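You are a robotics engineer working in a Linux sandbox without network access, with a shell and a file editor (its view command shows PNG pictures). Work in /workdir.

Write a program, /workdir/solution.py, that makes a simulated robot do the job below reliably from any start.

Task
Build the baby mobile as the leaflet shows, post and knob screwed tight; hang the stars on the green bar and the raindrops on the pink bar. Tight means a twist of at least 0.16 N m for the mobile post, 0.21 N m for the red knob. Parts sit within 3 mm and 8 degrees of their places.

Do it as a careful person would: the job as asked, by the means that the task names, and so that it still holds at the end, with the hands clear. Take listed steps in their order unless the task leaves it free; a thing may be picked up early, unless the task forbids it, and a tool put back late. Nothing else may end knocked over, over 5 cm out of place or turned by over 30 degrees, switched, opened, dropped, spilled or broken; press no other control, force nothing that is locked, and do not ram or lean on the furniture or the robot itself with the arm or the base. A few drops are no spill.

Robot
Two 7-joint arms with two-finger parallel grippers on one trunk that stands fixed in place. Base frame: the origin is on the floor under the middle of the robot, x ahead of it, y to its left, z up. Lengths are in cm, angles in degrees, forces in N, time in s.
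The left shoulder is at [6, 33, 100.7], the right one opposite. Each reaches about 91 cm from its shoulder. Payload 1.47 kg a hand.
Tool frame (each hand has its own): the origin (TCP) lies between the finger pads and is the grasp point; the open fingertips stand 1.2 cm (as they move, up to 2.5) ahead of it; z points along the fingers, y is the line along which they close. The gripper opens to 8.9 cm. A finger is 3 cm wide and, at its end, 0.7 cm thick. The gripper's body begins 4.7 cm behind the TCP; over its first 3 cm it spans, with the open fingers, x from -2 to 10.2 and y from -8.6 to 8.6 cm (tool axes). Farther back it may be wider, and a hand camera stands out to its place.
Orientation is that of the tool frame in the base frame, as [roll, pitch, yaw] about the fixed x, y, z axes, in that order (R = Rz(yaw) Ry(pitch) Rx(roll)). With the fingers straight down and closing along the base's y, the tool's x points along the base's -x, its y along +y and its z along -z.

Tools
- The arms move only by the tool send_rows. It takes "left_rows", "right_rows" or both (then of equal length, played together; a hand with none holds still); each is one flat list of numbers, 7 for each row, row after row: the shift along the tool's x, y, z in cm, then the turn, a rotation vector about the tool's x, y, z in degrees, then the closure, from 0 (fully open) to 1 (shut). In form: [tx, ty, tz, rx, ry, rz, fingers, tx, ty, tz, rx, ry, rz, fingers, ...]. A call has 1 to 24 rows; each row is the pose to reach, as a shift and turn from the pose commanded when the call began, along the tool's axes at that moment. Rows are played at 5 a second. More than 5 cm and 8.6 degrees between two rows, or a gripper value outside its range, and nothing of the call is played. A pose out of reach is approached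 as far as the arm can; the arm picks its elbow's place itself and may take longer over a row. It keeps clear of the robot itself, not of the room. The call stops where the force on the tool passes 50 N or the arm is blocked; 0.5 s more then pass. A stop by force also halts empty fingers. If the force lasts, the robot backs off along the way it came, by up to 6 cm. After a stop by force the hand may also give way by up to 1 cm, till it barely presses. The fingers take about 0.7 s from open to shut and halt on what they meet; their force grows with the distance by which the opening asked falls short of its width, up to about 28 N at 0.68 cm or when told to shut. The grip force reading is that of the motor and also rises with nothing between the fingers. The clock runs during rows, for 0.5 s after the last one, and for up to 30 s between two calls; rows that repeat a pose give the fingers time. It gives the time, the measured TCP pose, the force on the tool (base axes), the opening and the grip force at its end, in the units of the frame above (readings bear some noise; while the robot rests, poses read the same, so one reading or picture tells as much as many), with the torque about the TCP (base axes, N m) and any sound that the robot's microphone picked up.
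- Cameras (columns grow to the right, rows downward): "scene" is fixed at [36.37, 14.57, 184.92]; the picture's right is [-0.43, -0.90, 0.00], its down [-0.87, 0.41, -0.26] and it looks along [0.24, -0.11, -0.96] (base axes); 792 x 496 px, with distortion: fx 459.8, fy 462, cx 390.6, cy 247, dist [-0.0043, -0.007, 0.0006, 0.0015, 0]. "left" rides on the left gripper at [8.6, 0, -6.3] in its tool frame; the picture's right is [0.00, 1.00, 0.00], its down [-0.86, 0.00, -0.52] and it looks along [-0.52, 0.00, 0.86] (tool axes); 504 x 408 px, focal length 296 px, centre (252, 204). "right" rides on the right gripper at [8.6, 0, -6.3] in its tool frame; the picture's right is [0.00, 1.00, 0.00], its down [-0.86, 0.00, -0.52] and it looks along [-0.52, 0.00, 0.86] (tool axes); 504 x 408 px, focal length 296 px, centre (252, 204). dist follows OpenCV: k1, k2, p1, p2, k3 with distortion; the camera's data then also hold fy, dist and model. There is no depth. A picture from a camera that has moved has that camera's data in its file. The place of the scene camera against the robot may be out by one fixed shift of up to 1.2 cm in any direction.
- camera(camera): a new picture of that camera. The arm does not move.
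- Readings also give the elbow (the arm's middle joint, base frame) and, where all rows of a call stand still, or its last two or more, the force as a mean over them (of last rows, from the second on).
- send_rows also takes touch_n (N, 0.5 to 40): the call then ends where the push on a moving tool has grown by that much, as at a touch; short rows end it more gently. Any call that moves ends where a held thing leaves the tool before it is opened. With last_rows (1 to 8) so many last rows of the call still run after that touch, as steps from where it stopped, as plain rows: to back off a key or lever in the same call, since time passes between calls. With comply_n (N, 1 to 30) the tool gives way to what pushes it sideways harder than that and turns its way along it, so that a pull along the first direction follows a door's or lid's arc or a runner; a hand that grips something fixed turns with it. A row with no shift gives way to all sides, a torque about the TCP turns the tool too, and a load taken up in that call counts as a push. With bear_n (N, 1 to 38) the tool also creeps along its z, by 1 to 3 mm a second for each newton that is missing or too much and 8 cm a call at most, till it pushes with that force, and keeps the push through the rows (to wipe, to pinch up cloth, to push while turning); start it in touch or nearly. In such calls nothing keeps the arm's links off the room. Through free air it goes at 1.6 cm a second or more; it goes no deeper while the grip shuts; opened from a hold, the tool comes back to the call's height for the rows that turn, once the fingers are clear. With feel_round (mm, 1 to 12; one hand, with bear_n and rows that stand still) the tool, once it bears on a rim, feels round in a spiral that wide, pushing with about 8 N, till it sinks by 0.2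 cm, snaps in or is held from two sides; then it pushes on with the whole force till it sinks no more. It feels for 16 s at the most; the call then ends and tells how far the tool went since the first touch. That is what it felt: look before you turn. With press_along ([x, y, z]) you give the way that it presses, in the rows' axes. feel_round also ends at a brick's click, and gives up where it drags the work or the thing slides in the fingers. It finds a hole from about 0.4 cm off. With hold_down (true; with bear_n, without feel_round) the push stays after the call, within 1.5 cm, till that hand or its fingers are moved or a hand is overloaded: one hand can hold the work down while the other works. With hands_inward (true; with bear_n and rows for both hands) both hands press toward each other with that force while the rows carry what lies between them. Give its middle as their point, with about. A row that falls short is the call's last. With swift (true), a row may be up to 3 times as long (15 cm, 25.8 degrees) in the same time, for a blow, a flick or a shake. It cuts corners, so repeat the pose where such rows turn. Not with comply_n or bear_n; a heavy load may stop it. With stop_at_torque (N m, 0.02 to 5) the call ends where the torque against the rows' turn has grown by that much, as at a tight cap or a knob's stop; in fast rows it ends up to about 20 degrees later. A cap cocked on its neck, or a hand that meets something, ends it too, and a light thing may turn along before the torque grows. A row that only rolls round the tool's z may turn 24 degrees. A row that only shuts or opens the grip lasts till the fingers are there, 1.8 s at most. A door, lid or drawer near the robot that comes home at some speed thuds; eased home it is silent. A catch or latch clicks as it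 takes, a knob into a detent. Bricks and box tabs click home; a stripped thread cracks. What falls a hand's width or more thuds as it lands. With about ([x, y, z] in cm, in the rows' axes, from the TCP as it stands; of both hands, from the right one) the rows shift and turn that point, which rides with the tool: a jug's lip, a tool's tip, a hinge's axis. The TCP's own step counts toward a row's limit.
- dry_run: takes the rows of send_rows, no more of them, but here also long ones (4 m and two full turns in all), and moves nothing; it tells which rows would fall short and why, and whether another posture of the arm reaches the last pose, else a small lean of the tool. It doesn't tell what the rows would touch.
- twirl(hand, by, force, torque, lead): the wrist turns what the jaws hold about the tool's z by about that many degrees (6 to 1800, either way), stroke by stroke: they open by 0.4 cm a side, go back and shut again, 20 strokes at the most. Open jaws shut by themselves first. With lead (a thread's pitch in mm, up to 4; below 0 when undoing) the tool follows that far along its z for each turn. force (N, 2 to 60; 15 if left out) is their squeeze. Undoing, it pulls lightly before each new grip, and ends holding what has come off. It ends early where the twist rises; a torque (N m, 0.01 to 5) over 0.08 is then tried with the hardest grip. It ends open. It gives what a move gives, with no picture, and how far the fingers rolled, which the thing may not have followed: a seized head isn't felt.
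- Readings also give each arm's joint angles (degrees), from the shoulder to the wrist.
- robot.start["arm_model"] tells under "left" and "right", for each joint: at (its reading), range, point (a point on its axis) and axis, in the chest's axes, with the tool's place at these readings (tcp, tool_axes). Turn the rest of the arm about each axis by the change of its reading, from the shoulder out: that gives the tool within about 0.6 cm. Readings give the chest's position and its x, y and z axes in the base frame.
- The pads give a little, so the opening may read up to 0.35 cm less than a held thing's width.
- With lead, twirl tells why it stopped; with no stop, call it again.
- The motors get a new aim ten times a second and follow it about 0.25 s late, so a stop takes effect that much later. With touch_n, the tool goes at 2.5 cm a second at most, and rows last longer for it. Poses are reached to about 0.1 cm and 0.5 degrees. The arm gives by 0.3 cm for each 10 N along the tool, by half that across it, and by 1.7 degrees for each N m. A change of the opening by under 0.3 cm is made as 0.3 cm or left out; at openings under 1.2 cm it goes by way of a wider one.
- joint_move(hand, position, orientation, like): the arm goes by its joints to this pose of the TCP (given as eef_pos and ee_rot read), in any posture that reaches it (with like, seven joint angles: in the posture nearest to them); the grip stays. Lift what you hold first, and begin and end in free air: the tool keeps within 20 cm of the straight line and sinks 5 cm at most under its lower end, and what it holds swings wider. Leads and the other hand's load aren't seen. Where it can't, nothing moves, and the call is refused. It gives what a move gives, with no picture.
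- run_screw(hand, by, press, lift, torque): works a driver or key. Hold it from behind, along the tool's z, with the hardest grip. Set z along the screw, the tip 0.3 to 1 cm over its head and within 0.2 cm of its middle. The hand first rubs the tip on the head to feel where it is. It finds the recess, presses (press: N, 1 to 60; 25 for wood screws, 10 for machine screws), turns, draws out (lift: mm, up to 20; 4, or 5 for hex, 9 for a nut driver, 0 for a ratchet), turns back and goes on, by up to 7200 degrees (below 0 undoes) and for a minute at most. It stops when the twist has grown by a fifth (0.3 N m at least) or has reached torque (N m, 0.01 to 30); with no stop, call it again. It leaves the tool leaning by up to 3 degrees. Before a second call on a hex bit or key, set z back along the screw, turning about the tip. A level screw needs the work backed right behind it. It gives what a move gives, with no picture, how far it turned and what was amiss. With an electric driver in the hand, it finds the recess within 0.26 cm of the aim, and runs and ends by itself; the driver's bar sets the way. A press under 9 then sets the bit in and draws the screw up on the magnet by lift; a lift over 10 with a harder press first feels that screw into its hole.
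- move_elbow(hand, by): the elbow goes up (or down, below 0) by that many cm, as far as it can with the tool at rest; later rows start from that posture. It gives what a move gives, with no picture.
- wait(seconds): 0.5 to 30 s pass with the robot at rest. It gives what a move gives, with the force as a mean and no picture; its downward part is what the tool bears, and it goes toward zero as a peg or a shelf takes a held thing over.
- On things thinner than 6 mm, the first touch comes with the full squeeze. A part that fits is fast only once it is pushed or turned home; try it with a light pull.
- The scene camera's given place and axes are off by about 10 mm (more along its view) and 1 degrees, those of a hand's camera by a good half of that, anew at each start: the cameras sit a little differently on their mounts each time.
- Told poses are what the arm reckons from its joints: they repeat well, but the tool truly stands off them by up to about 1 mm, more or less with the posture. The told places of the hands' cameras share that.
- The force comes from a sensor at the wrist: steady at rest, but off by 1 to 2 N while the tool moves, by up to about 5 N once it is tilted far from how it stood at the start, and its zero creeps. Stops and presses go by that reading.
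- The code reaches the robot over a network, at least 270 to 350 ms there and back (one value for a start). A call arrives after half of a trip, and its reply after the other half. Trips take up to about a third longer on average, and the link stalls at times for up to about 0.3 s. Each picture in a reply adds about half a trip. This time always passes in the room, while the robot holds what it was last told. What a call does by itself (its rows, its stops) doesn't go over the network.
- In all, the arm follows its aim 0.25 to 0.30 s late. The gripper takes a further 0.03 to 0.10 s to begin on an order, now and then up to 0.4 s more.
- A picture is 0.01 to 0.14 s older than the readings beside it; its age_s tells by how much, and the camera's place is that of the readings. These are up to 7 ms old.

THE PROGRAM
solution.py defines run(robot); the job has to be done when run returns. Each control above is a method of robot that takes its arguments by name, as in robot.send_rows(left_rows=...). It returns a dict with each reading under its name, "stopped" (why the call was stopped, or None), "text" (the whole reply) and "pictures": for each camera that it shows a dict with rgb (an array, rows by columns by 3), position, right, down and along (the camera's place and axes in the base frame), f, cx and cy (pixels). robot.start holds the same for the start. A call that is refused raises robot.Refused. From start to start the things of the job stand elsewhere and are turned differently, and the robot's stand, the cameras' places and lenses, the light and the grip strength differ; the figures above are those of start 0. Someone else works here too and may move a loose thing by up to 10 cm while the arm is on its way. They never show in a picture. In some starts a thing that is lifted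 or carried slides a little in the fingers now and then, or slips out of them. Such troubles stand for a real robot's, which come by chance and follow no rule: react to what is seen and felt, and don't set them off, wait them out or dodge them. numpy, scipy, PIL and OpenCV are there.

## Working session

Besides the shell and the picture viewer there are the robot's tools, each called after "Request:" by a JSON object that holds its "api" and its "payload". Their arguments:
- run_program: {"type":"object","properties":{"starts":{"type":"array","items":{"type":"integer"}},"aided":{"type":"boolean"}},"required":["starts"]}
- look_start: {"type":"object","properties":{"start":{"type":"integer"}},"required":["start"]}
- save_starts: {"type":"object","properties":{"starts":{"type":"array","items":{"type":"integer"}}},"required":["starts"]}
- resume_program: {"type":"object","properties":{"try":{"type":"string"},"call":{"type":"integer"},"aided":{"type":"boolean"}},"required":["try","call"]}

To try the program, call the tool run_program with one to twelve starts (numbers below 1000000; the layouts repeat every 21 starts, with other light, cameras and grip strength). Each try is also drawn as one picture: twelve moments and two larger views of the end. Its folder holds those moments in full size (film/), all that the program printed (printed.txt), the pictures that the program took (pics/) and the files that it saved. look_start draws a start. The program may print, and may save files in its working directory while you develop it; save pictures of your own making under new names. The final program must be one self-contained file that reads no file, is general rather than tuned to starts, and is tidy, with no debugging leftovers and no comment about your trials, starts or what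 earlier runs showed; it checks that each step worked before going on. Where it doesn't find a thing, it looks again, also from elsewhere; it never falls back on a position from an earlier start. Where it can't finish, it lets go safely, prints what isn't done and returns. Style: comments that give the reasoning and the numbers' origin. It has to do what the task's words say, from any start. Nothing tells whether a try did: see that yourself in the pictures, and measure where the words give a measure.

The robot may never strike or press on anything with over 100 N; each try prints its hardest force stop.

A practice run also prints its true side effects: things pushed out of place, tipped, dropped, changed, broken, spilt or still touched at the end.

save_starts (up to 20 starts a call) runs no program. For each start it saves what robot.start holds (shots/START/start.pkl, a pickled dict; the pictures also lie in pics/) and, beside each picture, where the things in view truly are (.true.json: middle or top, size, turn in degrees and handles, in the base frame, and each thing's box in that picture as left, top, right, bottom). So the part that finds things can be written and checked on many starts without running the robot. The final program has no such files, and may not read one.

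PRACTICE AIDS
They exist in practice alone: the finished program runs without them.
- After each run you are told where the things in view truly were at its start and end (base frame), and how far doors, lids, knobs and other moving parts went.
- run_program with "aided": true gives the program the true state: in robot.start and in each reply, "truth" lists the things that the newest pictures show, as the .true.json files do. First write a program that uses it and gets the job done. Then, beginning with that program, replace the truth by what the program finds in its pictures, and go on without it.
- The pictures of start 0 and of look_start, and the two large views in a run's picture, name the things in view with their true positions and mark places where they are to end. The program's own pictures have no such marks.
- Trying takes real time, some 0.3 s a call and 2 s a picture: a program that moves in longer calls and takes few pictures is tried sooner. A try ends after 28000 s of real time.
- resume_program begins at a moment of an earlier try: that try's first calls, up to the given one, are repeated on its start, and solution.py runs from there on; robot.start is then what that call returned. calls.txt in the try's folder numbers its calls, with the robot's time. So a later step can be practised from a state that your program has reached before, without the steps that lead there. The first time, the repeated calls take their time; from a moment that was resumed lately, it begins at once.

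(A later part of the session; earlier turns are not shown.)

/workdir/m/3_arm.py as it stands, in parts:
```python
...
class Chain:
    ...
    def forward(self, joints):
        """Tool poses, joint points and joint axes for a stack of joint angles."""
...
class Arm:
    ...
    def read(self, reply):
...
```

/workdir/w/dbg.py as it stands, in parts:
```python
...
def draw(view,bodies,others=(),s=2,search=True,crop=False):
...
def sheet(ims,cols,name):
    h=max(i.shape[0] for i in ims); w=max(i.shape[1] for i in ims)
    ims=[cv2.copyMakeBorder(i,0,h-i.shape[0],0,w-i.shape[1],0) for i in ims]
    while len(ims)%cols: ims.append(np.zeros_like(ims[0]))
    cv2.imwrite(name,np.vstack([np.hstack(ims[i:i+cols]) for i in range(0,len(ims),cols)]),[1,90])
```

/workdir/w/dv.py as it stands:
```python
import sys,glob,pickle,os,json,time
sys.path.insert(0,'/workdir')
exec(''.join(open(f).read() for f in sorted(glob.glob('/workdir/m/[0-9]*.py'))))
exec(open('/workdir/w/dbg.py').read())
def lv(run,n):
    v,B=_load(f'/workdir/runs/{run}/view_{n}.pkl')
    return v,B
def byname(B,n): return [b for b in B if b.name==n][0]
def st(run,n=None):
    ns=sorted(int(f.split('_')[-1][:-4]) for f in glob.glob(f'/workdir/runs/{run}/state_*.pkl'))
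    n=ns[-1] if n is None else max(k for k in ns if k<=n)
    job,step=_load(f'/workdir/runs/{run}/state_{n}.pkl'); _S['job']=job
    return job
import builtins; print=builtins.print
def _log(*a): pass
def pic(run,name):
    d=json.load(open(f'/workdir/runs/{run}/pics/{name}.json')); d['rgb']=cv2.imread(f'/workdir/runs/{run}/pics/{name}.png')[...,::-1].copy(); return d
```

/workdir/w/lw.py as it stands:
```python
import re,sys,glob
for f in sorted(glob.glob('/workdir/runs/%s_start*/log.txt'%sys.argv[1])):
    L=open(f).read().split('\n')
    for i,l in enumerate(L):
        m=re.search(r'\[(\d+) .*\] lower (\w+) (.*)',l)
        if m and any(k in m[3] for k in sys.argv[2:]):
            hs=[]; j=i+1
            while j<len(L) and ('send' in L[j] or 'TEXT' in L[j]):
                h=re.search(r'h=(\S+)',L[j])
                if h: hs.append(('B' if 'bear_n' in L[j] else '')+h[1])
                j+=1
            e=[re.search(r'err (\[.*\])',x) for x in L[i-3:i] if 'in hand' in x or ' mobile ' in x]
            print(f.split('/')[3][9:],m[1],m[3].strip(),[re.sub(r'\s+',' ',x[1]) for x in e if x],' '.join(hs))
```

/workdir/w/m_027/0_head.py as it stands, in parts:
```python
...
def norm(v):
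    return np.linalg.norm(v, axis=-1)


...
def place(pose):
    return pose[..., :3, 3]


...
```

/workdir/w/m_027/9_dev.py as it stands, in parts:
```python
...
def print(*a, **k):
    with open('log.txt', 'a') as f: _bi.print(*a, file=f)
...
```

```bash
cd /workdir; grep -n "other arm" runs/02[2-8]*/log.txt | cut -c1-330 | head -30; echo; W=230 w/L 028_start99 440 900 | grep -v "^\[[0-9]*\] \(mobile\|misfit\)" | head -120
```

```text
runs/023_start47/log.txt:432:[914 1590s]    TEXT send_rows ['right hand out of reach, approached as far as the arm can: row 20 (row 20: the arm would meet the other arm; short by 1.3 cm and 4.0 degrees)']
runs/027_start63/log.txt:270:[563 942s]    TEXT send_rows ['right hand out of reach, approached as far as the arm can: row 17 (row 17: the arm would meet the other arm; short by 0.5 cm and 0.0 degrees)']
runs/027_start82/log.txt:343:[773 1405s]    TEXT send_rows ['right hand out of reach, approached as far as the arm can: row 12 (row 12: the arm would meet the other arm; short by 2.2 cm and 3.0 degrees)']
runs/028_start93/log.txt:421:[955 1844s]    TEXT send_rows ['right hand out of reach, approached as far as the arm can: row 4 (row 4: the arm would meet the other arm; short by 0.7 cm and 2.0 degrees)']
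runs/028_start93/log.txt:434:[974 1896s]    TEXT send_rows ['right hand out of reach, approached as far as the arm can: row 4 (row 4: the arm would meet the other arm; short by 2.3 cm and 4.0 degrees)']
runs/028_start93/log.txt:445:[978 1903s]    TEXT send_rows ['right hand out of reach, approached as far as the arm can: row 1 (row 1: the arm would meet the other arm; short by 1.4 cm and 2.0 degrees)']
runs/028_start93/log.txt:456:[982 1910s]    TEXT send_rows ['right hand out of reach, approached as far as the arm can: row 2 (row 2: the arm would meet the other arm; short by 2.9 cm and 3.0 degrees)']
runs/028_start99/log.txt:291:[600 1072s]    TEXT send_rows ['right hand out of reach, approached as far as the arm can: row 7 (row 7: the arm would meet the other arm; short by 0.6 cm and 1.0 degrees)']
runs/028_start99/log.txt:303:[604 1077s]    TEXT send_rows ['right hand out of reach, approached as far as the arm can: row 1 (row 1: the arm would meet the other arm; short by 2.9 cm and 4.0 degrees)']

[443] knob 0.77 n 96 [61.89 6.71 99.98] [0. -0.3 -70.1] err [-0.01 -0.09 -0.12] ty 10.0 tt 0
[448] grip left True 3.08/3.2 27.5 [61.91 6.75 101.88] [-179.8 0.3 114.8] F [0.1 0.2 0.1]
[449] send {bear_n: 5} [61.93 6.73 101.88] [-179.9 0.1 110.9] F [-1.8 0.6 5.4] T [-0.04 0.02 0.02] 
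[450] send {bear_n: 5} [61.92 6.75 101.88] [-179.9 0.3 106.8] F [-0.9 0.5 5.5] T [0. 0.16 0.03] 
[451] send {bear_n: 5} [61.92 6.74 101.87] [180. 0.3 102.8] F [-1.3 1. 5.7] T [0.04 0.07 0.04] 
[452] send {bear_n: 5} [61.91 6.75 101.87] [180. 0.3 98.7] F [-0.9 0.8 5.] T [0.05 0.11 0.03] 
[453] send {bear_n: 5, stop_at_torque: 0.09} [61.95 6.75 101.85] [179.8 0.1 39.] F [-0.8 0.2 5.5] T [0.04 0.13 0.03] 
[454] send {bear_n: 5, stop_at_torque: 0.09} [61.93 6.72 101.83] [179.8 -0.3 -21.] F [0.6 -0.5 4.7] T [-0.14 0.04 0.03] 
[455] send {bear_n: 5, stop_at_torque: 0.09} [61.91 6.7 101.8] [-179.9 -0.2 -81.3] F [0.3 -0.1 5.5] T [-0.09 0.02 0.01] 
[456] send {bear_n: 5, stop_at_torque: 0.09} [61.88 6.72 101.78] [-179.6 0.2 -141.2] F [0. -0.3 5.] T [-0.02 0.14 0.03] 
[463] grip left True 3.19/3.2 28.1 [61.89 6.74 101.8] [179.6 0.3 114.9] F [0.2 0.3 -0.1]
[464] send {bear_n: 5} [61.9 6.72 101.8] [179.5 0.2 110.8] F [-0.9 1.1 5.5] T [0.02 0.14 0.04] 
[465] send {bear_n: 5} [61.91 6.73 101.8] [179.6 0.1 106.8] F [-1.2 0.6 5.6] T [0.05 0.11 0.04] 
[466] send {bear_n: 5} [61.92 6.74 101.8] [179.6 0.3 102.6] F [-0.9 0.6 5.6] T [0.05 0.18 0.03] 
[467] send {bear_n: 5} [61.92 6.73 101.79] [179.6 0.2 99.] F [-1. 0.8 5.7] T [0.06 0.09 0.02] 
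[468] send {bear_n: 5, stop_at_torque: 0.09} [61.96 6.74 101.76] [179.7 -0.3 38.8] F [-0.7 0.6 4.2] T [-0.06 -0.01 -0.02] 
[469] send {bear_n: 5, stop_at_torque: 0.09} [61.94 6.72 101.74] [179.7 -0.6 -21.3] F [0.4 -0.1 5.] T [-0.13 0.06 0.03] 
[470] send {bear_n: 5, stop_at_torque: 0.09} [61.9 6.68 101.71] [-179.6 -0.2 -81.2] F [1. -0.5 4.9] T [-0.03 -0.01 0.03] 
[471] send {bear_n: 5, stop_at_torque: 0.09} [61.9 6.69 101.69] [-179.7 0.2 -141.3] F [-1. -0.4 4.7] T [-0.09 -0.1 0.03] 
[478] grip left True 3.08/3.2 27.6 [61.93 6.66 101.64] [180. 0.1 114.4] F [1. 0.3 0.3]
[479] send {bear_n: 5} [61.94 6.66 101.64] [180. 0.1 110.5] F [-0.3 0.9 5.2] T [0.01 0.17 0.03] 
[480] send {bear_n: 5} [61.93 6.66 101.63] [179.9 0.2 106.5] F [-0.2 0.8 5.1] T [0.04 0.14 0.03] 
[481] send {bear_n: 5} [61.91 6.66 101.63] [179.7 0.3 102.8] F [0.4 0.9 4.9] T [0.07 0.19 0.04] 
[482] send {bear_n: 5} [61.91 6.66 101.63] [179.7 0.3 98.5] F [0. 1.3 5.] T [0.04 0.12 0.03] 
[483] send {bear_n: 5, stop_at_torque: 0.09} [61.91 6.67 101.6] [179.6 -0.1 38.5] F [-1.3 1.2 5.2] T [0.05 0.17 0.04] 
[484] send {bear_n: 5, stop_at_torque: 0.09} [61.9 6.69 101.58] [179.9 -0.3 -21.1] F [0. 1.4 4.4] T [-0.08 0.07 0.03] 
[485] send {bear_n: 5, stop_at_torque: 0.09} [61.9 6.73 101.57] [-179.9 -0.3 -81.3] F [-0.2 1.6 5.1] T [0. 0.14 0.01] 
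[486] send {bear_n: 5, stop_at_torque: 0.09} [61.92 6.71 101.55] [-179.7 0.2 -141.4] F [0.6 1.3 4.7] T [-0.06 0.02 0.03] 
[493] grip left True 3.19/3.2 28.0 [61.91 6.72 101.59] [179.8 0. 114.9] F [-0.4 -0.2 0.]
[494] send {bear_n: 5} [61.91 6.72 101.59] [179.8 0.1 110.9] F [-1.6 0.2 5.4] T [0.04 0.14 0.03] 
[495] send {bear_n: 5} [61.91 6.72 101.59] [179.7 0.2 106.8] F [-1.7 0.7 5.2] T [0.02 0.17 0.03] 
[496] send {bear_n: 5} [61.91 6.72 101.59] [179.6 0.1 102.9] F [-1.1 0.7 4.] T [-0.01 0.2 -0.02] 
[497] send {bear_n: 5} [61.93 6.72 101.61] [179.7 0.3 99.1] F [-1.7 0.5 5.] T [0.01 0.21 0.02] 
[498] send {bear_n: 5, stop_at_torque: 0.09} [61.95 6.7 101.58] [179.7 -0.4 39.] F [-2.6 0.9 5.] T [-0.11 0.04 0.02] 
[499] send {bear_n: 5, stop_at_torque: 0.09} [61.95 6.67 101.53] [180. -0.5 -20.9] F [-2.5 0.9 5.2] T [-0.12 0.06 0.03] 
[500] send {bear_n: 5, stop_at_torque: 0.09} [61.91 6.66 101.51] [-179.7 -0.2 -81.] F [-0.5 0. 5.4] T [-0.09 0.16 0.02] 
[501] send {bear_n: 5, stop_at_torque: 0.09} [61.9 6.66 101.48] [-179.8 0.3 -141.2] F [-1.2 0.2 3.7] T [-0.03 0.05 0.04] 
[508] grip left True 3.12/3.2 28.2 [61.9 6.72 101.52] [179.7 0.1 115.] F [0. 0.1 0.3]
[509] send {bear_n: 5} [61.91 6.72 101.51] [179.6 0.3 110.9] F [-1.5 0.6 5.4] T [0.01 0.1 0.02] 
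[510] send {bear_n: 5} [61.9 6.71 101.51] [179.6 0.2 106.9] F [0. 1.1 4.7] T [-0.07 0.12 0.03] 
[511] send {bear_n: 5} [61.9 6.72 101.5] [179.6 0.1 103.2] F [-0.1 0. 4.9] T [-0.03 0.08 0.02] 
[512] send {bear_n: 5} [61.91 6.71 101.5] [179.7 -0.1 99.1] F [-0.5 0.2 5.2] T [-0.06 0.07 0.03] 
[513] send {bear_n: 5, stop_at_torque: 0.09} [61.91 6.72 101.46] [179.7 -0.3 39.1] F [1.2 -0.6 3.5] T [0. -0.02 0.03] 
[514] send {bear_n: 5, stop_at_torque: 0.09} [61.93 6.72 101.48] [179.9 -0.3 -20.9] F [0.4 -0.7 4.2] T [-0.03 -0.01 0.02] 
[515] send {bear_n: 5, stop_at_torque: 0.09} [61.89 6.7 101.45] [-179.8 0. -81.] F [0.6 -0.6 5.] T [-0.14 0.06 0.02] 
[516] send {bear_n: 5, stop_at_torque: 0.09} [61.9 6.68 101.43] [-179.9 0.3 -141.2] F [-0.7 1. 4.] T [-0.11 -0.02 0.03] 
[523] grip left True 3.19/3.2 28.2 [61.92 6.73 101.45] [179.8 -0.1 115.2] F [-0.1 0.3 0.2]
[524] send {bear_n: 5} [61.93 6.73 101.45] [179.7 0. 111.4] F [-0.8 0.3 5.2] T [0.05 0.18 0.03] 
[525] send {bear_n: 5} [61.93 6.72 101.45] [179.8 -0.2 107.3] F [-0.8 0.5 4.9] T [-0.06 0.12 0.03] 
[526] send {bear_n: 5} [61.93 6.72 101.45] [179.8 -0.1 103.3] F [-0.6 1.1 5.4] T [-0.02 0.21 0.03] 
[527] send {bear_n: 5} [61.94 6.73 101.45] [179.8 0. 99.2] F [-0.7 0.7 5.3] T [0.01 0.25 0.03] 
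[528] send {bear_n: 5, stop_at_torque: 0.09} [61.96 6.72 101.4] [179.8 -0.2 39.1] F [-1.4 0.7 5.2] T [0.06 0.12 0.04] 
[529] send {bear_n: 5, stop_at_torque: 0.09} [61.94 6.69 101.37] [-179.9 -0.4 -20.6] F [0.2 0. 3.3] T [-0.19 0.04 0.03] 
[530] send {bear_n: 5, stop_at_torque: 0.09} [61.91 6.67 101.35] [-179.6 0.1 -80.9] F [-0.1 -0.6 5.3] T [-0.07 0.03 0.03] 
[531] send {bear_n: 5, stop_at_torque: 0.09} [61.91 6.67 101.32] [-179.9 0.3 -140.5] F [-1. 1.1 5.2] T [-0.08 0.04 0.02] 
[538] grip left True 3.12/3.2 27.6 [61.87 6.71 101.52] [179.8 -0.1 114.8] F [2.2 0.3 2.6]
[539] send {bear_n: 5} [61.89 6.71 101.51] [179.9 0. 110.8] F [0. 0.9 5.1] T [-0.03 0.1 0.03] 
[540] send {bear_n: 5} [61.9 6.71 101.51] [179.8 0.2 106.9] F [-0.4 1. 5.3] T [-0.02 0.09 0.03] 
[541] send {bear_n: 5} [61.9 6.71 101.51] [179.7 0.2 102.8] F [-0.3 1.1 5.4] T [0.04 0.11 0.03] 
[542] send {bear_n: 5} [61.89 6.71 101.5] [179.8 0.1 98.9] F [0.6 1. 4.7] T [0.03 0.02 0.03] 
[543] send {bear_n: 5, stop_at_torque: 0.09} [61.92 6.71 101.48] [179.8 -0.2 38.8] F [0. 0.8 4.4] T [0.05 0.07 0.03] 
[544] send {bear_n: 5, stop_at_torque: 0.09} [61.9 6.69 101.47] [179.9 -0.4 -20.9] F [0.6 1.1 5.1] T [0.03 0.03 0.03] 
[545] send {bear_n: 5, stop_at_torque: 0.09} [61.9 6.68 101.44] [-179.8 -0.1 -81.2] F [-0.2 1. 4.6] T [-0.02 0.07 0.04] 
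[546] send {bear_n: 5, stop_at_torque: 0.09} [61.88 6.69 101.42] [-179.8 0.2 -141.2] F [0.4 0.8 5.3] T [0.11 0.09 0.03] 
[553] grip left True 3.19/3.2 27.5 [61.93 6.66 101.3] [-180. 0.1 114.9] F [0.7 0.1 0.5]
[554] send {bear_n: 5} [61.94 6.65 101.3] [180. 0.2 110.6] F [-0.5 0.7 5.4] T [0.02 0.2 0.03] 
[555] send {bear_n: 5} [61.94 6.65 101.3] [179.9 0.3 106.5] F [-0.9 0.9 5.2] T [0.02 0.17 0.04] 
[556] send {bear_n: 5} [61.94 6.66 101.3] [179.9 0.3 102.8] F [-0.8 0.8 5.2] T [0.02 0.21 0.02] 
[557] send {bear_n: 5} [61.93 6.67 101.3] [179.9 0.4 99.] F [-0.7 0.3 4.1] T [0.01 0.18 0.03] 
[558] send {bear_n: 5, stop_at_torque: 0.09} [61.9 6.67 101.27] [179.8 0.1 38.7] F [-1. 1. 5.3] T [0.06 0.18 0.03] 
[559] send {bear_n: 5, stop_at_torque: 0.09} [61.89 6.72 101.25] [179.7 -0.2 -21.2] F [-0.9 0.8 4.3] T [-0.01 0.11 0.04] 
[560] send {bear_n: 5, stop_at_torque: 0.09} [61.96 6.77 101.23] [179.9 -0.2 -81.3] F [-0.5 0.9 4.5] T [0.05 0.14 0.05] 
[561] send {bear_n: 5, stop_at_torque: 0.09} stopped in row 3 (left hand): the torque grew by t [61.95 6.73 101.2] [-180. -0.2 -100.7] F [0.2 -0.2 0.1] T [-0.01 0.07 -0.11] 
[562] send {bear_n: 5} [61.96 6.73 101.2] [-179.9 -0.2 -103.9] F [-1.3 0.5 5.3] T [0. 0.13 0.19] 
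[563] send {bear_n: 5} [61.97 6.75 101.17] [-179.6 -0.3 -107.8] F [-1.7 0.7 5.3] T [-0.02 0.11 0.18] 
[564] send {bear_n: 5} [61.97 6.75 101.14] [-179.6 -0.2 -111.9] F [-1.6 0.5 4.8] T [0. 0.13 0.1] 
[565] send {bear_n: 5} [61.97 6.73 101.12] [-179.6 -0.1 -116.3] F [-1.2 0.9 4.2] T [-0.01 0.12 0.06] 
[566] send {bear_n: 5} [61.98 6.73 101.1] [-179.9 -0.2 -120.] F [-1.2 0.2 3.5] T [-0.01 0.06 0.22] 
[567] send {bear_n: 5} [61.99 6.75 101.09] [-179.6 -0.3 -123.8] F [-1.9 0.7 5.5] T [-0.04 0.11 0.27] 
[568] send {bear_n: 5} [61.98 6.75 101.08] [-179.7 -0.2 -127.9] F [-1.1 0.3 4.2] T [-0.01 0.17 0.3] 
[580] foot 0.93 n 936 [61.93 6.72 74.07] [-0. 0.1 -33.6] err [-0.07 -0.08 0.02] ty -172.0 tt 0
[580] === STEP 9 hang 
[580] choose star [58.97 -10.11 75.52] 0
[580] take right star 
[587] star 0.91 n 170 [61.15 -10.09 74.82] [0.1 -0.3 0.2] err [-0.11 0. 0.] ty -90.0 tt 90
[593] grip right True 3.55/3.6 28.2 [61.11 -10.07 76.81] [179.6 -0.3 0.2] F [0.1 -0.3 -0.3]
[598] star 0.83 n 92 [-0.13 0.03 2.12] [-178.6 -0.5 0.1] held err [-0.29 -0.03 -0.16] ty -89.0 tt 90
[598] in hand [0.03 0. 1.99] [180. 0. 0.] first [0.06 0.01 1.88] [-179.4 0.2 -0.6] err [-0.13 -0. -0.05] ty -89.0 tt 90
[598] fetched right goal tool [50.88 14.05 97.17] [180. -90. -33.6] in hand [0.03 0. 1.99] [180. 0. 0.]
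[598] bring right 
[600] TEXT send_rows [right hand out of reach, approached as far as the arm can: row 7 (row 7: the arm would meet the other arm; short by 0.6 cm and 1.0 degrees)]
[600] TROUBLE the right arm did not arrive: out of reach < play < travel < go < bring < hang
[601] TEXT send_rows [right hand out of reach, approached as far as the arm can: row 4 (row 4: the arm is stretched; short by 0.7 cm and 0.0 degrees)]
[601] === STEP 9 hang 
[601] choose star [-2.33 -0. 1.99] 60
[603] star 0.81 n 89 [-0.16 0.03 2.16] [-179.2 -1.1 -0.3] held err [0.21 -0.03 -0.32] ty -150.0 tt 36
[603] in hand [0.03 0. 1.99] [180. 0. 0.] first [0.06 0.01 1.88] [-179.4 0.2 -0.6] err [0.13 -0.02 -0.11] ty -150.0 tt 36
[603] fetched right goal tool [50.88 14.05 97.17] [180. -90. -33.6] in hand [0.03 0. 1.99] [180. 0. 0.]
[603] bring right 
[604] TEXT send_rows [right hand out of reach, approached as far as the arm can: row 1 (row 1: the arm would meet the other arm; short by 2.9 cm and 4.0 degrees)]
[604] TROUBLE the right arm did not arrive: out of reach < play < travel < go < bring < hang
[605] TEXT send_rows [right hand out of reach, approached as far as the arm can: row 2 (row 2: the arm is stretched; short by 0.5 cm and 0.0 degrees)]
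[605] === STEP 9 hang 
[605] find foot
[618] foot 0.92 n 1024 [61.91 6.73 74.06] [-0. 0.1 -33.5] err [-0.09 -0.07 0.01] ty -172.0 tt 0
[618] choose star [-2.33 -0. 1.99] 60
[620] star 0.77 n 81 [-0.04 -0.01 2.02] [-179.4 0.3 -0.5] held err [-0.1 0.09 -0.11] ty -128.0 tt 90
[620] in hand [0.03 0. 1.99] [180. 0. 0.] first [0.06 0.01 1.88] [-179.4 0.2 -0.6] err [-0.04 0.06 -0.07] ty -128.0 tt 90
[620] fetched right goal tool [50.86 14.04 97.17] [180. -90. -33.5] in hand [0.03 0. 1.99] [180. 0. 0.]
[620] bring right 
[631] star False sup 0.50 n 48 [-0.14 0.04 2.03] [-179.3 2.4 -0.6] held err [0.19 0.13 -0.18] ty -124.0 tt 7
[631] in hand [0.03 0. 1.99] [180. 0. 0.] first [0.06 0.01 1.88] [-179.4 0.2 -0.6] err [0.12 0.25 -0.01] ty -124.0 tt 7
[631] slow check_grip 9
[631] TROUBLE the star sits oddly in the fingers < bring < hang
[632] === STEP 9 hang 
[632] choose star [-2.33 -0. 1.99] 60
[634] star False sup 0.50 n 49 [-0.09 0.04 1.97] [179.8 2.5 0.4] held err [0.18 0.18 -0.19] ty -124.0 tt 7
[634] in hand [0.03 0. 1.99] [180. 0. 0.] first [0.06 0.01 1.88] [-179.4 0.2 -0.6] err [0.13 0.24 -0.07] ty -124.0 tt 7
[634] slow check_grip 8
[634] move_aside star 
```

```bash
cd /workdir; head -c 1500 runs/028_start99/calls.txt; echo; sed -n 595,606p runs/028_start99/calls.txt | cut -c1-300; cat > w/o1.py <<'E'
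exec(open('/workdir/w/dv.py').read())
def seg(a,b,n=12): return np.linspace(a,b,n)
for run,n in (('028_start99',601),('028_start99',605),('028_start93',956),('028_start93',975),('028_start93',979),('028_start93',983),('027_start82',774),('027_start63',564)):
    try: j=st(run,n+1)
    except Exception as e: print(run,e); continue
    L,R=j.arms
    pl=L.chain.forward(L.joints[None])[1][0]; pr=R.chain.forward(R.joints[None])[1][0]
    print(run,n,'R tcp',place(R.pose),'elbow',pr[3],'wrist',pr[4],pr[5],pr[6],'| L tcp',place(L.pose),'el',pl[3],'wr',pl[4],pl[6])
    A={'Rfore':seg(pr[3],pr[4]),'Rhand':seg(pr[6],place(R.pose))}; B={'Lup':seg(pl[1],pl[3]),'Lfore':seg(pl[3],pl[4]),'Lhand':seg(pl[6],place(L.pose)),'Lcol':seg(pl[0]-30*Z,pl[0])}
    print('   ',{a+'-'+b:round(float(norm(A[a][:,None]-B[b]).min()),1) for a in A for b in B})
print(pl, L.joints)
E
OMP_NUM_THREADS=1 python w/o1.py
```

```text
1 3.6 s joint_move
2 7.5 s joint_move
3 7.8 s camera
4 18.5 s send_rows
5 20.1 s move_elbow
6 21.4 s wait
7 21.8 s camera
8 24.0 s send_rows
9 25.0 s send_rows
10 26.0 s send_rows
11 27.1 s send_rows
12 28.4 s wait
13 28.7 s camera
14 31.0 s send_rows
15 32.1 s send_rows
16 33.1 s send_rows
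17 34.2 s send_rows
18 35.5 s wait
19 35.9 s camera
20 38.1 s send_rows
21 39.2 s send_rows
22 40.2 s send_rows
23 41.2 s send_rows
24 42.6 s wait
25 43.0 s camera
26 66.1 s send_rows
27 67.5 s send_rows
28 68.8 s joint_move
29 74.6 s send_rows
30 76.1 s send_rows
31 77.2 s move_elbow
32 78.6 s wait
33 78.9 s camera
34 81.0 s send_rows
35 82.1 s send_rows
36 83.1 s send_rows
37 84.2 s send_rows
38 85.5 s wait
39 86.0 s camera
40 88.2 s send_rows
41 89.3 s send_rows
42 90.4 s send_rows
43 91.4 s send_rows
44 92.7 s wait
45 93.1 s camera
46 95.4 s send_rows
47 96.4 s send_rows
48 97.5 s send_rows
49 98.5 s send_rows
50 99.8 s wait
51 100.2 s camera
52 131.9 s send_rows
53 136.4 s send_rows
54 137.8 s move_elbow
55 140.2 s joint_move
56 144.9 s send_rows
57 146.2 s wait
58 146.6 s camera
59 149.0 s send_rows
60 150.4 s wait
61 150.7 s camera
62 152.6 s send_rows
63 155.5 s send_rows
64 156.6 s send_rows
65 157.6 s send_rows
66 158.7 s send_rows
67 160.0 s send_rows
68 161.3 s wait
69 161.7 s camera
70 163.0 s send_rows
71 168.2 s send_rows
72 170.2 s send_rows
73 171.8 s send_rows
74 173.2 s wait
75 173.6 s camera
76 184.6 s send_rows
77 186.5 s send_rows
78 187.8 s wait
79 188.1 s camera
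80 
595 1056.4 s camera
596 1058.2 s send_rows
597 1059.6 s wait
598 1060.0 s camera
599 1070.0 s send_rows
600 1072.5 s send_rows
601 1074.2 s send_rows
602 1075.6 s wait
603 1076.0 s camera
604 1077.4 s send_rows
605 1078.6 s send_rows
606 1084.3 s send_rows
028_start99 601 R tcp [ 26.98   5.75 132.71] elbow [  5.97  -9.53 119.01] wrist [  5.94  19.25 139.13] [  5.94  19.25 139.13] [ 17.87  16.59 137.55] | L tcp [ 32.94  56.   103.75] el [  0.55  28.03 129.55] wr [ 27.12  50.96 128.41] [ 32.9   55.96 118.74]
    {'Rfore-Lup': 14.1, 'Rfore-Lfore': 14.1, 'Rfore-Lhand': 49.9, 'Rfore-Lcol': 39.4, 'Rhand-Lup': 22.2, 'Rhand-Lfore': 21.6, 'Rhand-Lhand': 46.1, 'Rhand-Lcol': 42.0}
028_start99 605 R tcp [ 26.77   5.64 133.23] elbow [  5.84  -8.78 118.01] wrist [  5.67  19.35 139.03] [  5.67  19.35 139.03] [ 17.61  16.53 137.94] | L tcp [ 32.94  56.   103.75] el [  0.55  28.03 129.55] wr [ 27.12  50.96 128.41] [ 32.9   55.96 118.74]
    {'Rfore-Lup': 13.8, 'Rfore-Lfore': 13.8, 'Rfore-Lhand': 49.9, 'Rfore-Lcol': 38.9, 'Rhand-Lup': 22.2, 'Rhand-Lfore': 21.7, 'Rhand-Lhand': 46.4, 'Rhand-Lcol': 42.3}
028_start93 956 R tcp [ 39.57  12.46 115.32] elbow [ 10.51  -8.69 117.27] wrist [ 17.86  25.53 120.15] [ 17.86  25.53 120.15] [ 29.62  23.5  117.1 ] | L tcp [ 33.18  56.12 103.67] el [  0.58  28.71 129.64] wr [ 27.42  51.31 128.38] [ 33.21  56.18 118.66]
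    {'Rfore-Lup': 16.1, 'Rfore-Lfore': 16.4, 'Rfore-Lhand': 34.3, 'Rfore-Lcol': 24.0, 'Rhand-Lup': 27.3, 'Rhand-Lfore': 25.6, 'Rhand-Lhand': 32.9, 'Rhand-Lcol': 30.3}
028_start93 975 R tcp [ 43.58  12.46 108.06] elbow [ 17.87 -11.34 117.31] wrist [ 20.39  23.17 111.32] [ 20.39  23.17 111.32] [ 32.18  22.08 107.92] | L tcp [ 32.92  56.   103.62] el [  1.15  27.49 129.54] wr [ 27.33  50.86 128.3 ] [ 32.95  55.96 118.6 ]
    {'Rfore-Lup': 18.0, 'Rfore-Lfore': 24.0, 'Rfore-Lhand': 35.1, 'Rfore-Lcol': 20.4, 'Rhand-Lup': 28.9, 'Rhand-Lfore': 32.4, 'Rhand-Lhand': 33.9, 'Rhand-Lcol': 29.3}
028_start93 979 R tcp [ 43.37  13.02 111.82] elbow [ 16.98 -11.85 118.53] wrist [ 19.75  22.94 114.59] [ 19.75  22.94 114.59] [ 31.72  22.35 111.73] | L tcp [ 32.92  56.   103.62] el [  1.15  27.49 129.54] wr [ 27.33  50.86 128.3 ] [ 32.95  55.96 118.6 ]
    {'Rfore-Lup': 17.7, 'Rfore-Lfore': 21.5, 'Rfore-Lhand': 35.6, 'Rfore-Lcol': 22.0, 'Rhand-Lup': 28.7, 'Rhand-Lfore': 29.6, 'Rhand-Lhand': 33.6, 'Rhand-Lcol': 29.9}
028_start93 983 R tcp [ 43.19  14.2  113.93] elbow [ 16.62 -12.04 118.97] wrist [ 18.92  22.86 115.83] [ 18.92  22.86 115.83] [ 31.02  22.96 113.54] | L tcp [ 32.92  56.   103.62] el [  1.15  27.49 129.54] wr [ 27.33  50.86 128.3 ] [ 32.95  55.96 118.6 ]
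    {'Rfore-Lup': 17.1, 'Rfore-Lfore': 20.3, 'Rfore-Lhand': 36.0, 'Rfore-Lcol': 22.3, 'Rhand-Lup': 28.1, 'Rhand-Lfore': 27.9, 'Rhand-Lhand': 33.1, 'Rhand-Lcol': 29.9}
027_start82 774 R tcp [ 34.98  22.6  112.77] elbow [ 10.64 -11.83 121.12] wrist [ 12.46  22.98 125.46] [ 12.46  22.98 125.46] [ 22.4   27.2  119.52] | L tcp [ 32.97  56.05 103.72] el [  0.7   28.19 129.6 ] wr [ 27.23  51.15 128.46] [ 32.97  56.11 118.75]
    {'Rfore-Lup': 12.4, 'Rfore-Lfore': 12.3, 'Rfore-Lhand': 39.5, 'Rfore-Lcol': 27.5, 'Rhand-Lup': 19.8, 'Rhand-Lfore': 17.7, 'Rhand-Lhand': 30.8, 'Rhand-Lcol': 25.6}
027_start63 564 R tcp [ 37.88  16.17 117.73] elbow [ 11.53  -9.31 117.89] wrist [ 14.57  25.09 124.26] [ 14.57  25.09 124.26] [ 26.42  25.22 120.86] | L tcp [ 33.03  56.   103.73] el [  0.7   28.11 129.59] wr [ 27.33  50.98 128.38] [ 33.06  55.96 118.69]
    {'Rfore-Lup': 13.4, 'Rfore-Lfore': 12.4, 'Rfore-Lhand': 36.4, 'Rfore-Lcol': 26.3, 'Rhand-Lup': 24.3, 'Rhand-Lfore': 20.7, 'Rhand-Lhand': 31.5, 'Rhand-Lcol': 29.7}
[[  6.    33.02 100.71]
 [  6.    33.02 100.71]
 [ -2.96  25.02 127.43]
 [  0.7   28.11 129.59]
 [ 27.33  50.98 128.38]
 [ 27.33  50.98 128.38]
 [ 33.06  55.96 118.69]] [-41.8 -24.2   1.3 128.9   0.3  75.3  -2.1]
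```

```bash
cd /workdir; cat > w/o2.py <<'E'
exec(open('/workdir/w/dv.py').read())
ims=[]
for run,n in (('028_start99',631),('028_start99',634)):
    v,B=lv(run,n); b=[x for x in B if x.holder][0]
    ims.append(draw(v,[b],[x for x in B if x is not b],s=2))
sheet(ims,2,'/workdir/w/a.jpg')
E
OMP_NUM_THREADS=1 python w/o2.py;  W=200 w/L 028_start99 634 1100 | grep -v "^\[[0-9]*\] \(mobile\|misfit\|send {bear\)" | head -120
```

```text
[634] star False sup 0.50 n 49 [-0.09 0.04 1.97] [179.8 2.5 0.4] held err [0.18 0.18 -0.19] ty -124.0 tt 7
[634] in hand [0.03 0. 1.99] [180. 0. 0.] first [0.06 0.01 1.88] [-179.4 0.2 -0.6] err [0.13 0.24 -0.07] ty -124.0 tt 7
[634] slow check_grip 8
[634] move_aside star 
[634] TROUBLE there is no place for the star < move_aside < fetch < hang
[635] === STEP 9 hang 
[635] choose star [-2.33 -0. 1.99] 60
[637] star 0.60 n 53 [-0.13 0.02 2.02] [-179.5 2.4 -0.4] held err [0.15 0.16 -0.16] ty -124.0 tt 8
[637] in hand [0.03 0. 1.99] [180. 0. 0.] first [0.06 0.01 1.88] [-179.4 0.2 -0.6] err [0.07 0.26 0.] ty -124.0 tt 8
[637] slow check_grip 10
[637] fetched right goal tool [50.86 14.04 97.17] [180. -90. -33.5] in hand [0.03 0. 1.99] [180. 0. 0.]
[637] bring right 
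[643] star False sup 0.48 n 46 [-0.14 0.03 2.02] [-179.5 2.4 -0.5] held err [0.16 0.18 -0.23] ty -124.0 tt 8
[643] in hand [0.03 0. 1.99] [180. 0. 0.] first [0.06 0.01 1.88] [-179.4 0.2 -0.6] err [0.09 0.3 -0.06] ty -124.0 tt 8
[643] slow check_grip 10
[643] TROUBLE the star sits oddly in the fingers < bring < hang
[644] === STEP 9 hang 
[644] find foot
[656] foot 0.92 n 1040 [61.91 6.72 74.1] [0. 0.1 -33.6] err [-0.09 -0.08 0.05] ty -172.0 tt 0
[656] choose star [-2.33 -0. 1.99] 60
[658] star False sup 0.54 n 49 [-0.02 -0.04 1.79] [-179.3 2.9 -1.1] held err [0.22 0.36 0.1] ty -119.0 tt 86
[658] in hand [0.03 0. 1.99] [180. 0. 0.] first [0.06 0.01 1.88] [-179.4 0.2 -0.6] err [0.27 0.33 0.01] ty -119.0 tt 86
[658] slow check_grip 8
[658] move_aside star 
[658] TROUBLE there is no place for the star < move_aside < fetch < hang
[659] === STEP 9 hang 
[659] choose star [-2.33 -0. 1.99] 60
[661] star False sup 0.55 n 47 [-0.02 -0.04 1.78] [-179.3 2.9 -1.] held err [0.23 0.36 0.11] ty -119.0 tt 86
[661] in hand [0.03 0. 1.99] [180. 0. 0.] first [0.06 0.01 1.88] [-179.4 0.2 -0.6] err [0.27 0.33 0.01] ty -119.0 tt 86
[661] move_aside star 
[661] TROUBLE there is no place for the star < move_aside < fetch < hang
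[662] === STEP 9 hang 
[662] choose star [-2.33 -0. 1.99] 60
[664] star False sup 0.51 n 44 [-0.01 -0.03 1.77] [-179.4 2.9 -1.1] held err [0.23 0.35 0.21] ty -119.0 tt 86
[664] in hand [0.03 0. 1.99] [180. 0. 0.] first [0.06 0.01 1.88] [-179.4 0.2 -0.6] err [0.27 0.33 0.11] ty -119.0 tt 86
[664] slow check_grip 8
[664] move_aside star 
[664] TROUBLE there is no place for the star < move_aside < fetch < hang
[665] === STEP 9 hang 
[665] find foot
[674] foot 0.93 n 1044 [61.91 6.76 74.09] [0.1 0.1 -33.6] err [-0.09 -0.05 0.04] ty -172.0 tt 0
[674] choose star [-2.33 -0. 1.99] 60
[676] star False sup 0.51 n 44 [-0.02 -0.04 1.78] [-179.3 2.9 -1.1] held err [0.23 0.35 0.21] ty -119.0 tt 86
[676] in hand [0.03 0. 1.99] [180. 0. 0.] first [0.06 0.01 1.88] [-179.4 0.2 -0.6] err [0.27 0.33 0.11] ty -119.0 tt 86
[676] slow check_grip 8
[676] move_aside star 
[676] TROUBLE there is no place for the star < move_aside < fetch < hang
[677] === STEP 9 hang 
[677] choose star [-2.33 -0. 1.99] 60
[679] star False sup 0.51 n 44 [-0.01 -0.03 1.77] [-179.4 2.9 -1.1] held err [0.24 0.35 0.21] ty -119.0 tt 86
[679] in hand [0.03 0. 1.99] [180. 0. 0.] first [0.06 0.01 1.88] [-179.4 0.2 -0.6] err [0.27 0.33 0.11] ty -119.0 tt 86
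[679] move_aside star 
[679] TROUBLE there is no place for the star < move_aside < fetch < hang
[680] give_up 
[682] move_aside star 
[682] set_down right 
[685] star 0.58 n 45 [0.09 0.08 1.76] [101.7 -89.2 78.6] held err [2.33 -0.8 2.7] ty -107.0 tt 85
[685] in hand [-0.02 0.07 1.73] [87.6 -88.6 92.1] first [0.06 0.01 1.88] [-179.4 0.2 -0.6] err [2.26 -0.72 2.74] ty -107.0 tt 85
[685] slow check_grip 8
[687] send {touch_n: 6} stopped in row 5 (right hand): the force on the to [61.12 -48.11 78.33] [-178.8 -54. -30.] F [0.8 0. -0.7] T [0. -0.01 -0.02] h=-19.18
[691] star 0.83 n 163 [63.4 -49.04 74.82] [0. 0.2 -16.2] err [0.04 0.02 0.03] ty -106.0 tt 90
Not done: hanging the first star, hanging the second star, hanging the first raindrop, hanging the second raindrop, the last check.
[693] END cpu 257
```

View /workdir/w/a.jpg

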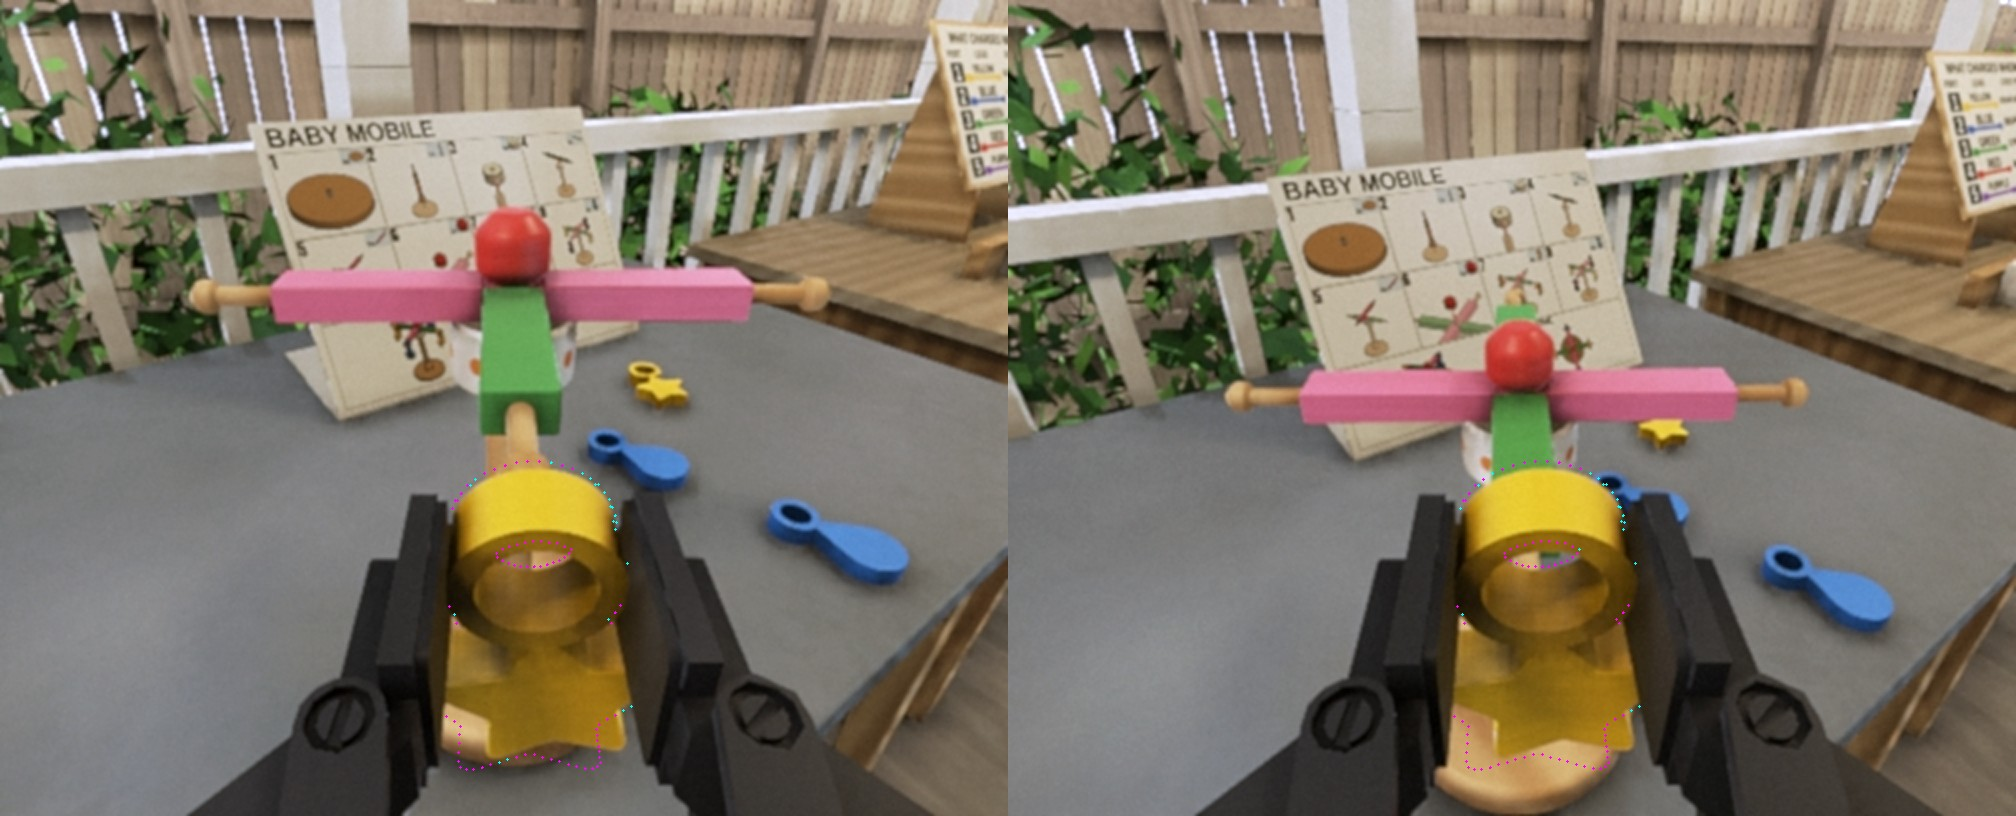

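```bash
cd /workdir; grep -h "TROUBLE" runs/02[78]*/log.txt | sed 's/.*TROUBLE//' | sort | uniq -c | sort -rn | cut -c1-170; grep -n "TROUBLE" runs/028_start{100,87,94,93,90}/log.txt | cut -c1-200; python w/lw.py 028 drum green pink
```

```text
     12  there is no place for the star < move_aside < fetch < hang
     10  the knob catches on the post < lower < start_thread < screw
      7  the right arm did not arrive: out of reach < play < travel < go < bring < hang
      6  the star is nowhere to be seen < find < locate_both < hang
      3  the star is not where it was < sight < take < fetch < hang
      2  the star sits oddly in the fingers < bring < hang
      2  the post catches on the post < lower < start_thread < screw
      2  the pink bar slipped out of the fingers < send < play < travel < go < bring < stack
      1  the star slipped out of the fingers < send < play < travel < go < bring < hang
      1  the star slipped out of the fingers < send < play < line < take < fetch < hang
      1  the star is not where it was < sight < take < move_aside < clear_away < make_room
      1  the star does not hang in its place < hang
      1  the right arm did not arrive: stopped in row 4 (right hand): the held thing left the tool; the commanded pose is now the measured one < play < line < take < move
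      1  the right arm did not arrive: it fell short < play < travel < go < bring < hang
      1  the raindrop slipped out of the fingers < send < play < travel < go < bring < hang
      1  the raindrop slipped out of the fingers < send < play < line < take < fetch < hang
      1  the raindrop met the end of its peg < hang
      1  the raindrop does not hang in its place < hang
      1  the raindrop cannot be taken as planned < take < move_aside < fetch < hang
      1  the post slipped out of the fingers < send < play < travel < go < set_down < move_aside < fetch < start_thread < screw
      1  the mobile is not where it was < sight_mobile < turn_mobile < hang
      1  the left arm has no free way < travel < go < set_down < move_aside < fetch < hang
      1  the left arm did not arrive: stopped in row 24 (left hand): the held thing left the tool; the commanded pose is now the measured one < play < travel < go < set_d
      1  the knob slipped out of the fingers < send < play < travel < go < bring < start_thread < screw
      1  the knob sits oddly in the fingers < bring < start_thread < screw
      1  the green bar slipped out of the fingers < send < play < travel < go < bring < stack
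      1  the green bar slipped out of the fingers < send < play < line < take < fetch < stack
      1  the green bar catches on the post < lower < stack
      1  the foot slipped out of the fingers < send < play < line < take < slide_foot < place_foot
      1  the fingers did not get the star < take < fetch < hang
      1  the fingers did not get the green bar < take < fetch < stack
      1  the fingers did not get the foot < take < slide_foot < place_foot
      1  the drum slipped out of the fingers < send < play < travel < go < set_down < move_aside < clear_away < make_room
      1  the drum slipped out of the fingers < send < play < travel < go < bring < stack
      1  the drum catches on the post < lower < stack
runs/028_start100/log.txt:335:[736 1269s] TROUBLE the mobile is not where it was < sight_mobile < turn_mobile < hang
runs/028_start87/log.txt:164:[378 697s] TROUBLE the drum catches on the post < lower < stack
runs/028_start94/log.txt:23:[57 140s] TROUBLE the star is not where it was < sight < take < move_aside < clear_away < make_room
runs/028_start94/log.txt:329:[662 1139s] TROUBLE the left arm has no free way < travel < go < set_down < move_aside < fetch < hang
runs/028_start93/log.txt:287:[592 1056s] TROUBLE there is no place for the star < move_aside < fetch < hang
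runs/028_start93/log.txt:296:[595 1063s] TROUBLE there is no place for the star < move_aside < fetch < hang
runs/028_start93/log.txt:330:[692 1269s] TROUBLE there is no place for the star < move_aside < fetch < hang
runs/028_start93/log.txt:339:[695 1277s] TROUBLE there is no place for the star < move_aside < fetch < hang
runs/028_start93/log.txt:403:[904 1744s] TROUBLE the raindrop cannot be taken as planned < take < move_aside < fetch < hang
runs/028_start93/log.txt:422:[955 1844s] TROUBLE the right arm did not arrive: out of reach < play < travel < go < bring < hang
runs/028_start93/log.txt:435:[974 1896s] TROUBLE the right arm did not arrive: out of reach < play < travel < go < bring < hang
runs/028_start93/log.txt:446:[978 1903s] TROUBLE the right arm did not arrive: out of reach < play < travel < go < bring < hang
runs/028_start93/log.txt:457:[982 1910s] TROUBLE the right arm did not arrive: out of reach < play < travel < go < bring < hang
runs/028_start90/log.txt:308:[672 1193s] TROUBLE there is no place for the star < move_aside < fetch < hang
runs/028_start90/log.txt:317:[675 1200s] TROUBLE there is no place for the star < move_aside < fetch < hang
100 311 drum ['[-0.07 0.06 0.04]', '[-0.09 0.07 -0.05]'] -0.05
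100 345 green bar ['[-0.06 0.05 0.07]', '[-0.06 0.07 -0.13]'] 0.01
100 377 pink bar ['[-0.01 -0.02 -0. ]', '[ 0.01 0.04 -0.07]'] 0.75 -0.04
101 279 drum ['[0.01 0.03 0. ]', '[0.02 0.08 0. ]'] -0.08
101 313 green bar ['[-0.07 0.07 -0.17]', '[ 0.02 0.03 -0.08]'] -0.11
101 345 pink bar ['[0.09 0.09 0.18]', '[ 0.01 -0.02 -0.05]'] 1.73 1.72 2.12 0.91 0.10
85 285 drum ['[ 0.1 -0.05 -0.03]', '[-0.05 0. -0.07]'] 2.32 1.65 1.18 1.03 0.06
85 327 green bar ['[-0.01 -0.01 0.02]', '[-0.02 0.01 -0.07]'] 0.00
85 360 pink bar ['[-0. 0.01 0.11]', '[ 0.01 0.04 -0.04]'] 0.88 0.79 0.10
87 352 drum ['[-0.21 -0.09 -0.18]', '[-0.05 -0.07 -0.05]'] 5.62 4.30 4.29 4.33 4.31 4.31 4.30 4.28 4.29 4.29
87 411 drum ['[-0.06 -0.08 -0. ]', '[-0. -0.01 0.02]'] -0.01
87 445 green bar ['[-0.06 -0. 0.02]', '[-0. -0.05 -0.1 ]'] 0.04
87 479 pink bar ['[-0.06 -0.08 0.06]', '[ 0.01 -0.01 -0.08]'] 0.89 0.08
90 290 drum ['[-0.07 0.01 -0.02]', '[-0.04 0.01 -0.09]'] -0.05
90 327 green bar ['[ 0. -0.06 -0.01]', '[-0.01 -0.06 -0.14]'] 0.02
90 360 pink bar ['[ 0. -0.03 0.03]', '[ 0.01 -0.04 -0.11]'] 0.81 -0.04
92 458 drum ['[-0.02 0.06 -0.01]', '[ 0.01 -0.03 0.01]'] 0.01
92 522 green bar ['[-0.08 0.05 0.03]', '[ 0.03 -0.06 -0.07]'] 0.05
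92 597 pink bar ['[-0.01 0.03 0.09]', '[ 0.07 -0.04 -0.02]'] 0.84 0.77 0.85 0.60 0.68 0.07
93 281 drum ['[ 0.05 0.05 -0.05]', '[-0.06 0.12 -0.1 ]'] -0.05
93 315 green bar ['[0.01 0.02 0.03]', '[-0.04 0.05 -0.18]'] -0.01
93 348 pink bar ['[-0.04 0.01 -0.02]', '[-0.07 -0.04 -0.14]'] 0.80 0.80 0.80 0.81 0.78 0.47
94 319 drum ['[ 0. 0.04 -0.03]', '[ 0.01 0.08 -0.09]'] -0.06
94 353 green bar ['[-0.08 0.01 -0.02]', '[ 0.04 0.08 -0.08]'] -0.08
94 385 pink bar ['[-0.02 0.08 -0.02]', '[ 0.06 0.09 -0.11]'] 0.77 -0.00
97 366 drum ['[ 0.02 0.03 -0.02]', '[ 0.02 -0.01 -0.01]'] -0.02
97 400 green bar ['[-0.02 -0.03 0.05]', '[ 0.02 -0.03 -0.03]'] 0.05
97 433 pink bar ['[ 0.03 -0.05 0.15]', '[ 0.06 0. -0.01]'] 0.11
99 329 drum ['[-0.03 -0.06 -0.05]', '[-0.04 -0.02 0.02]'] -0.07
99 363 green bar ['[-0.06 -0.05 0.1 ]', '[-0.06 -0.05 -0.14]'] 0.06
99 395 pink bar ['[ 0. -0.04 0.15]', '[-0.05 -0.07 -0.13]'] 0.07
```

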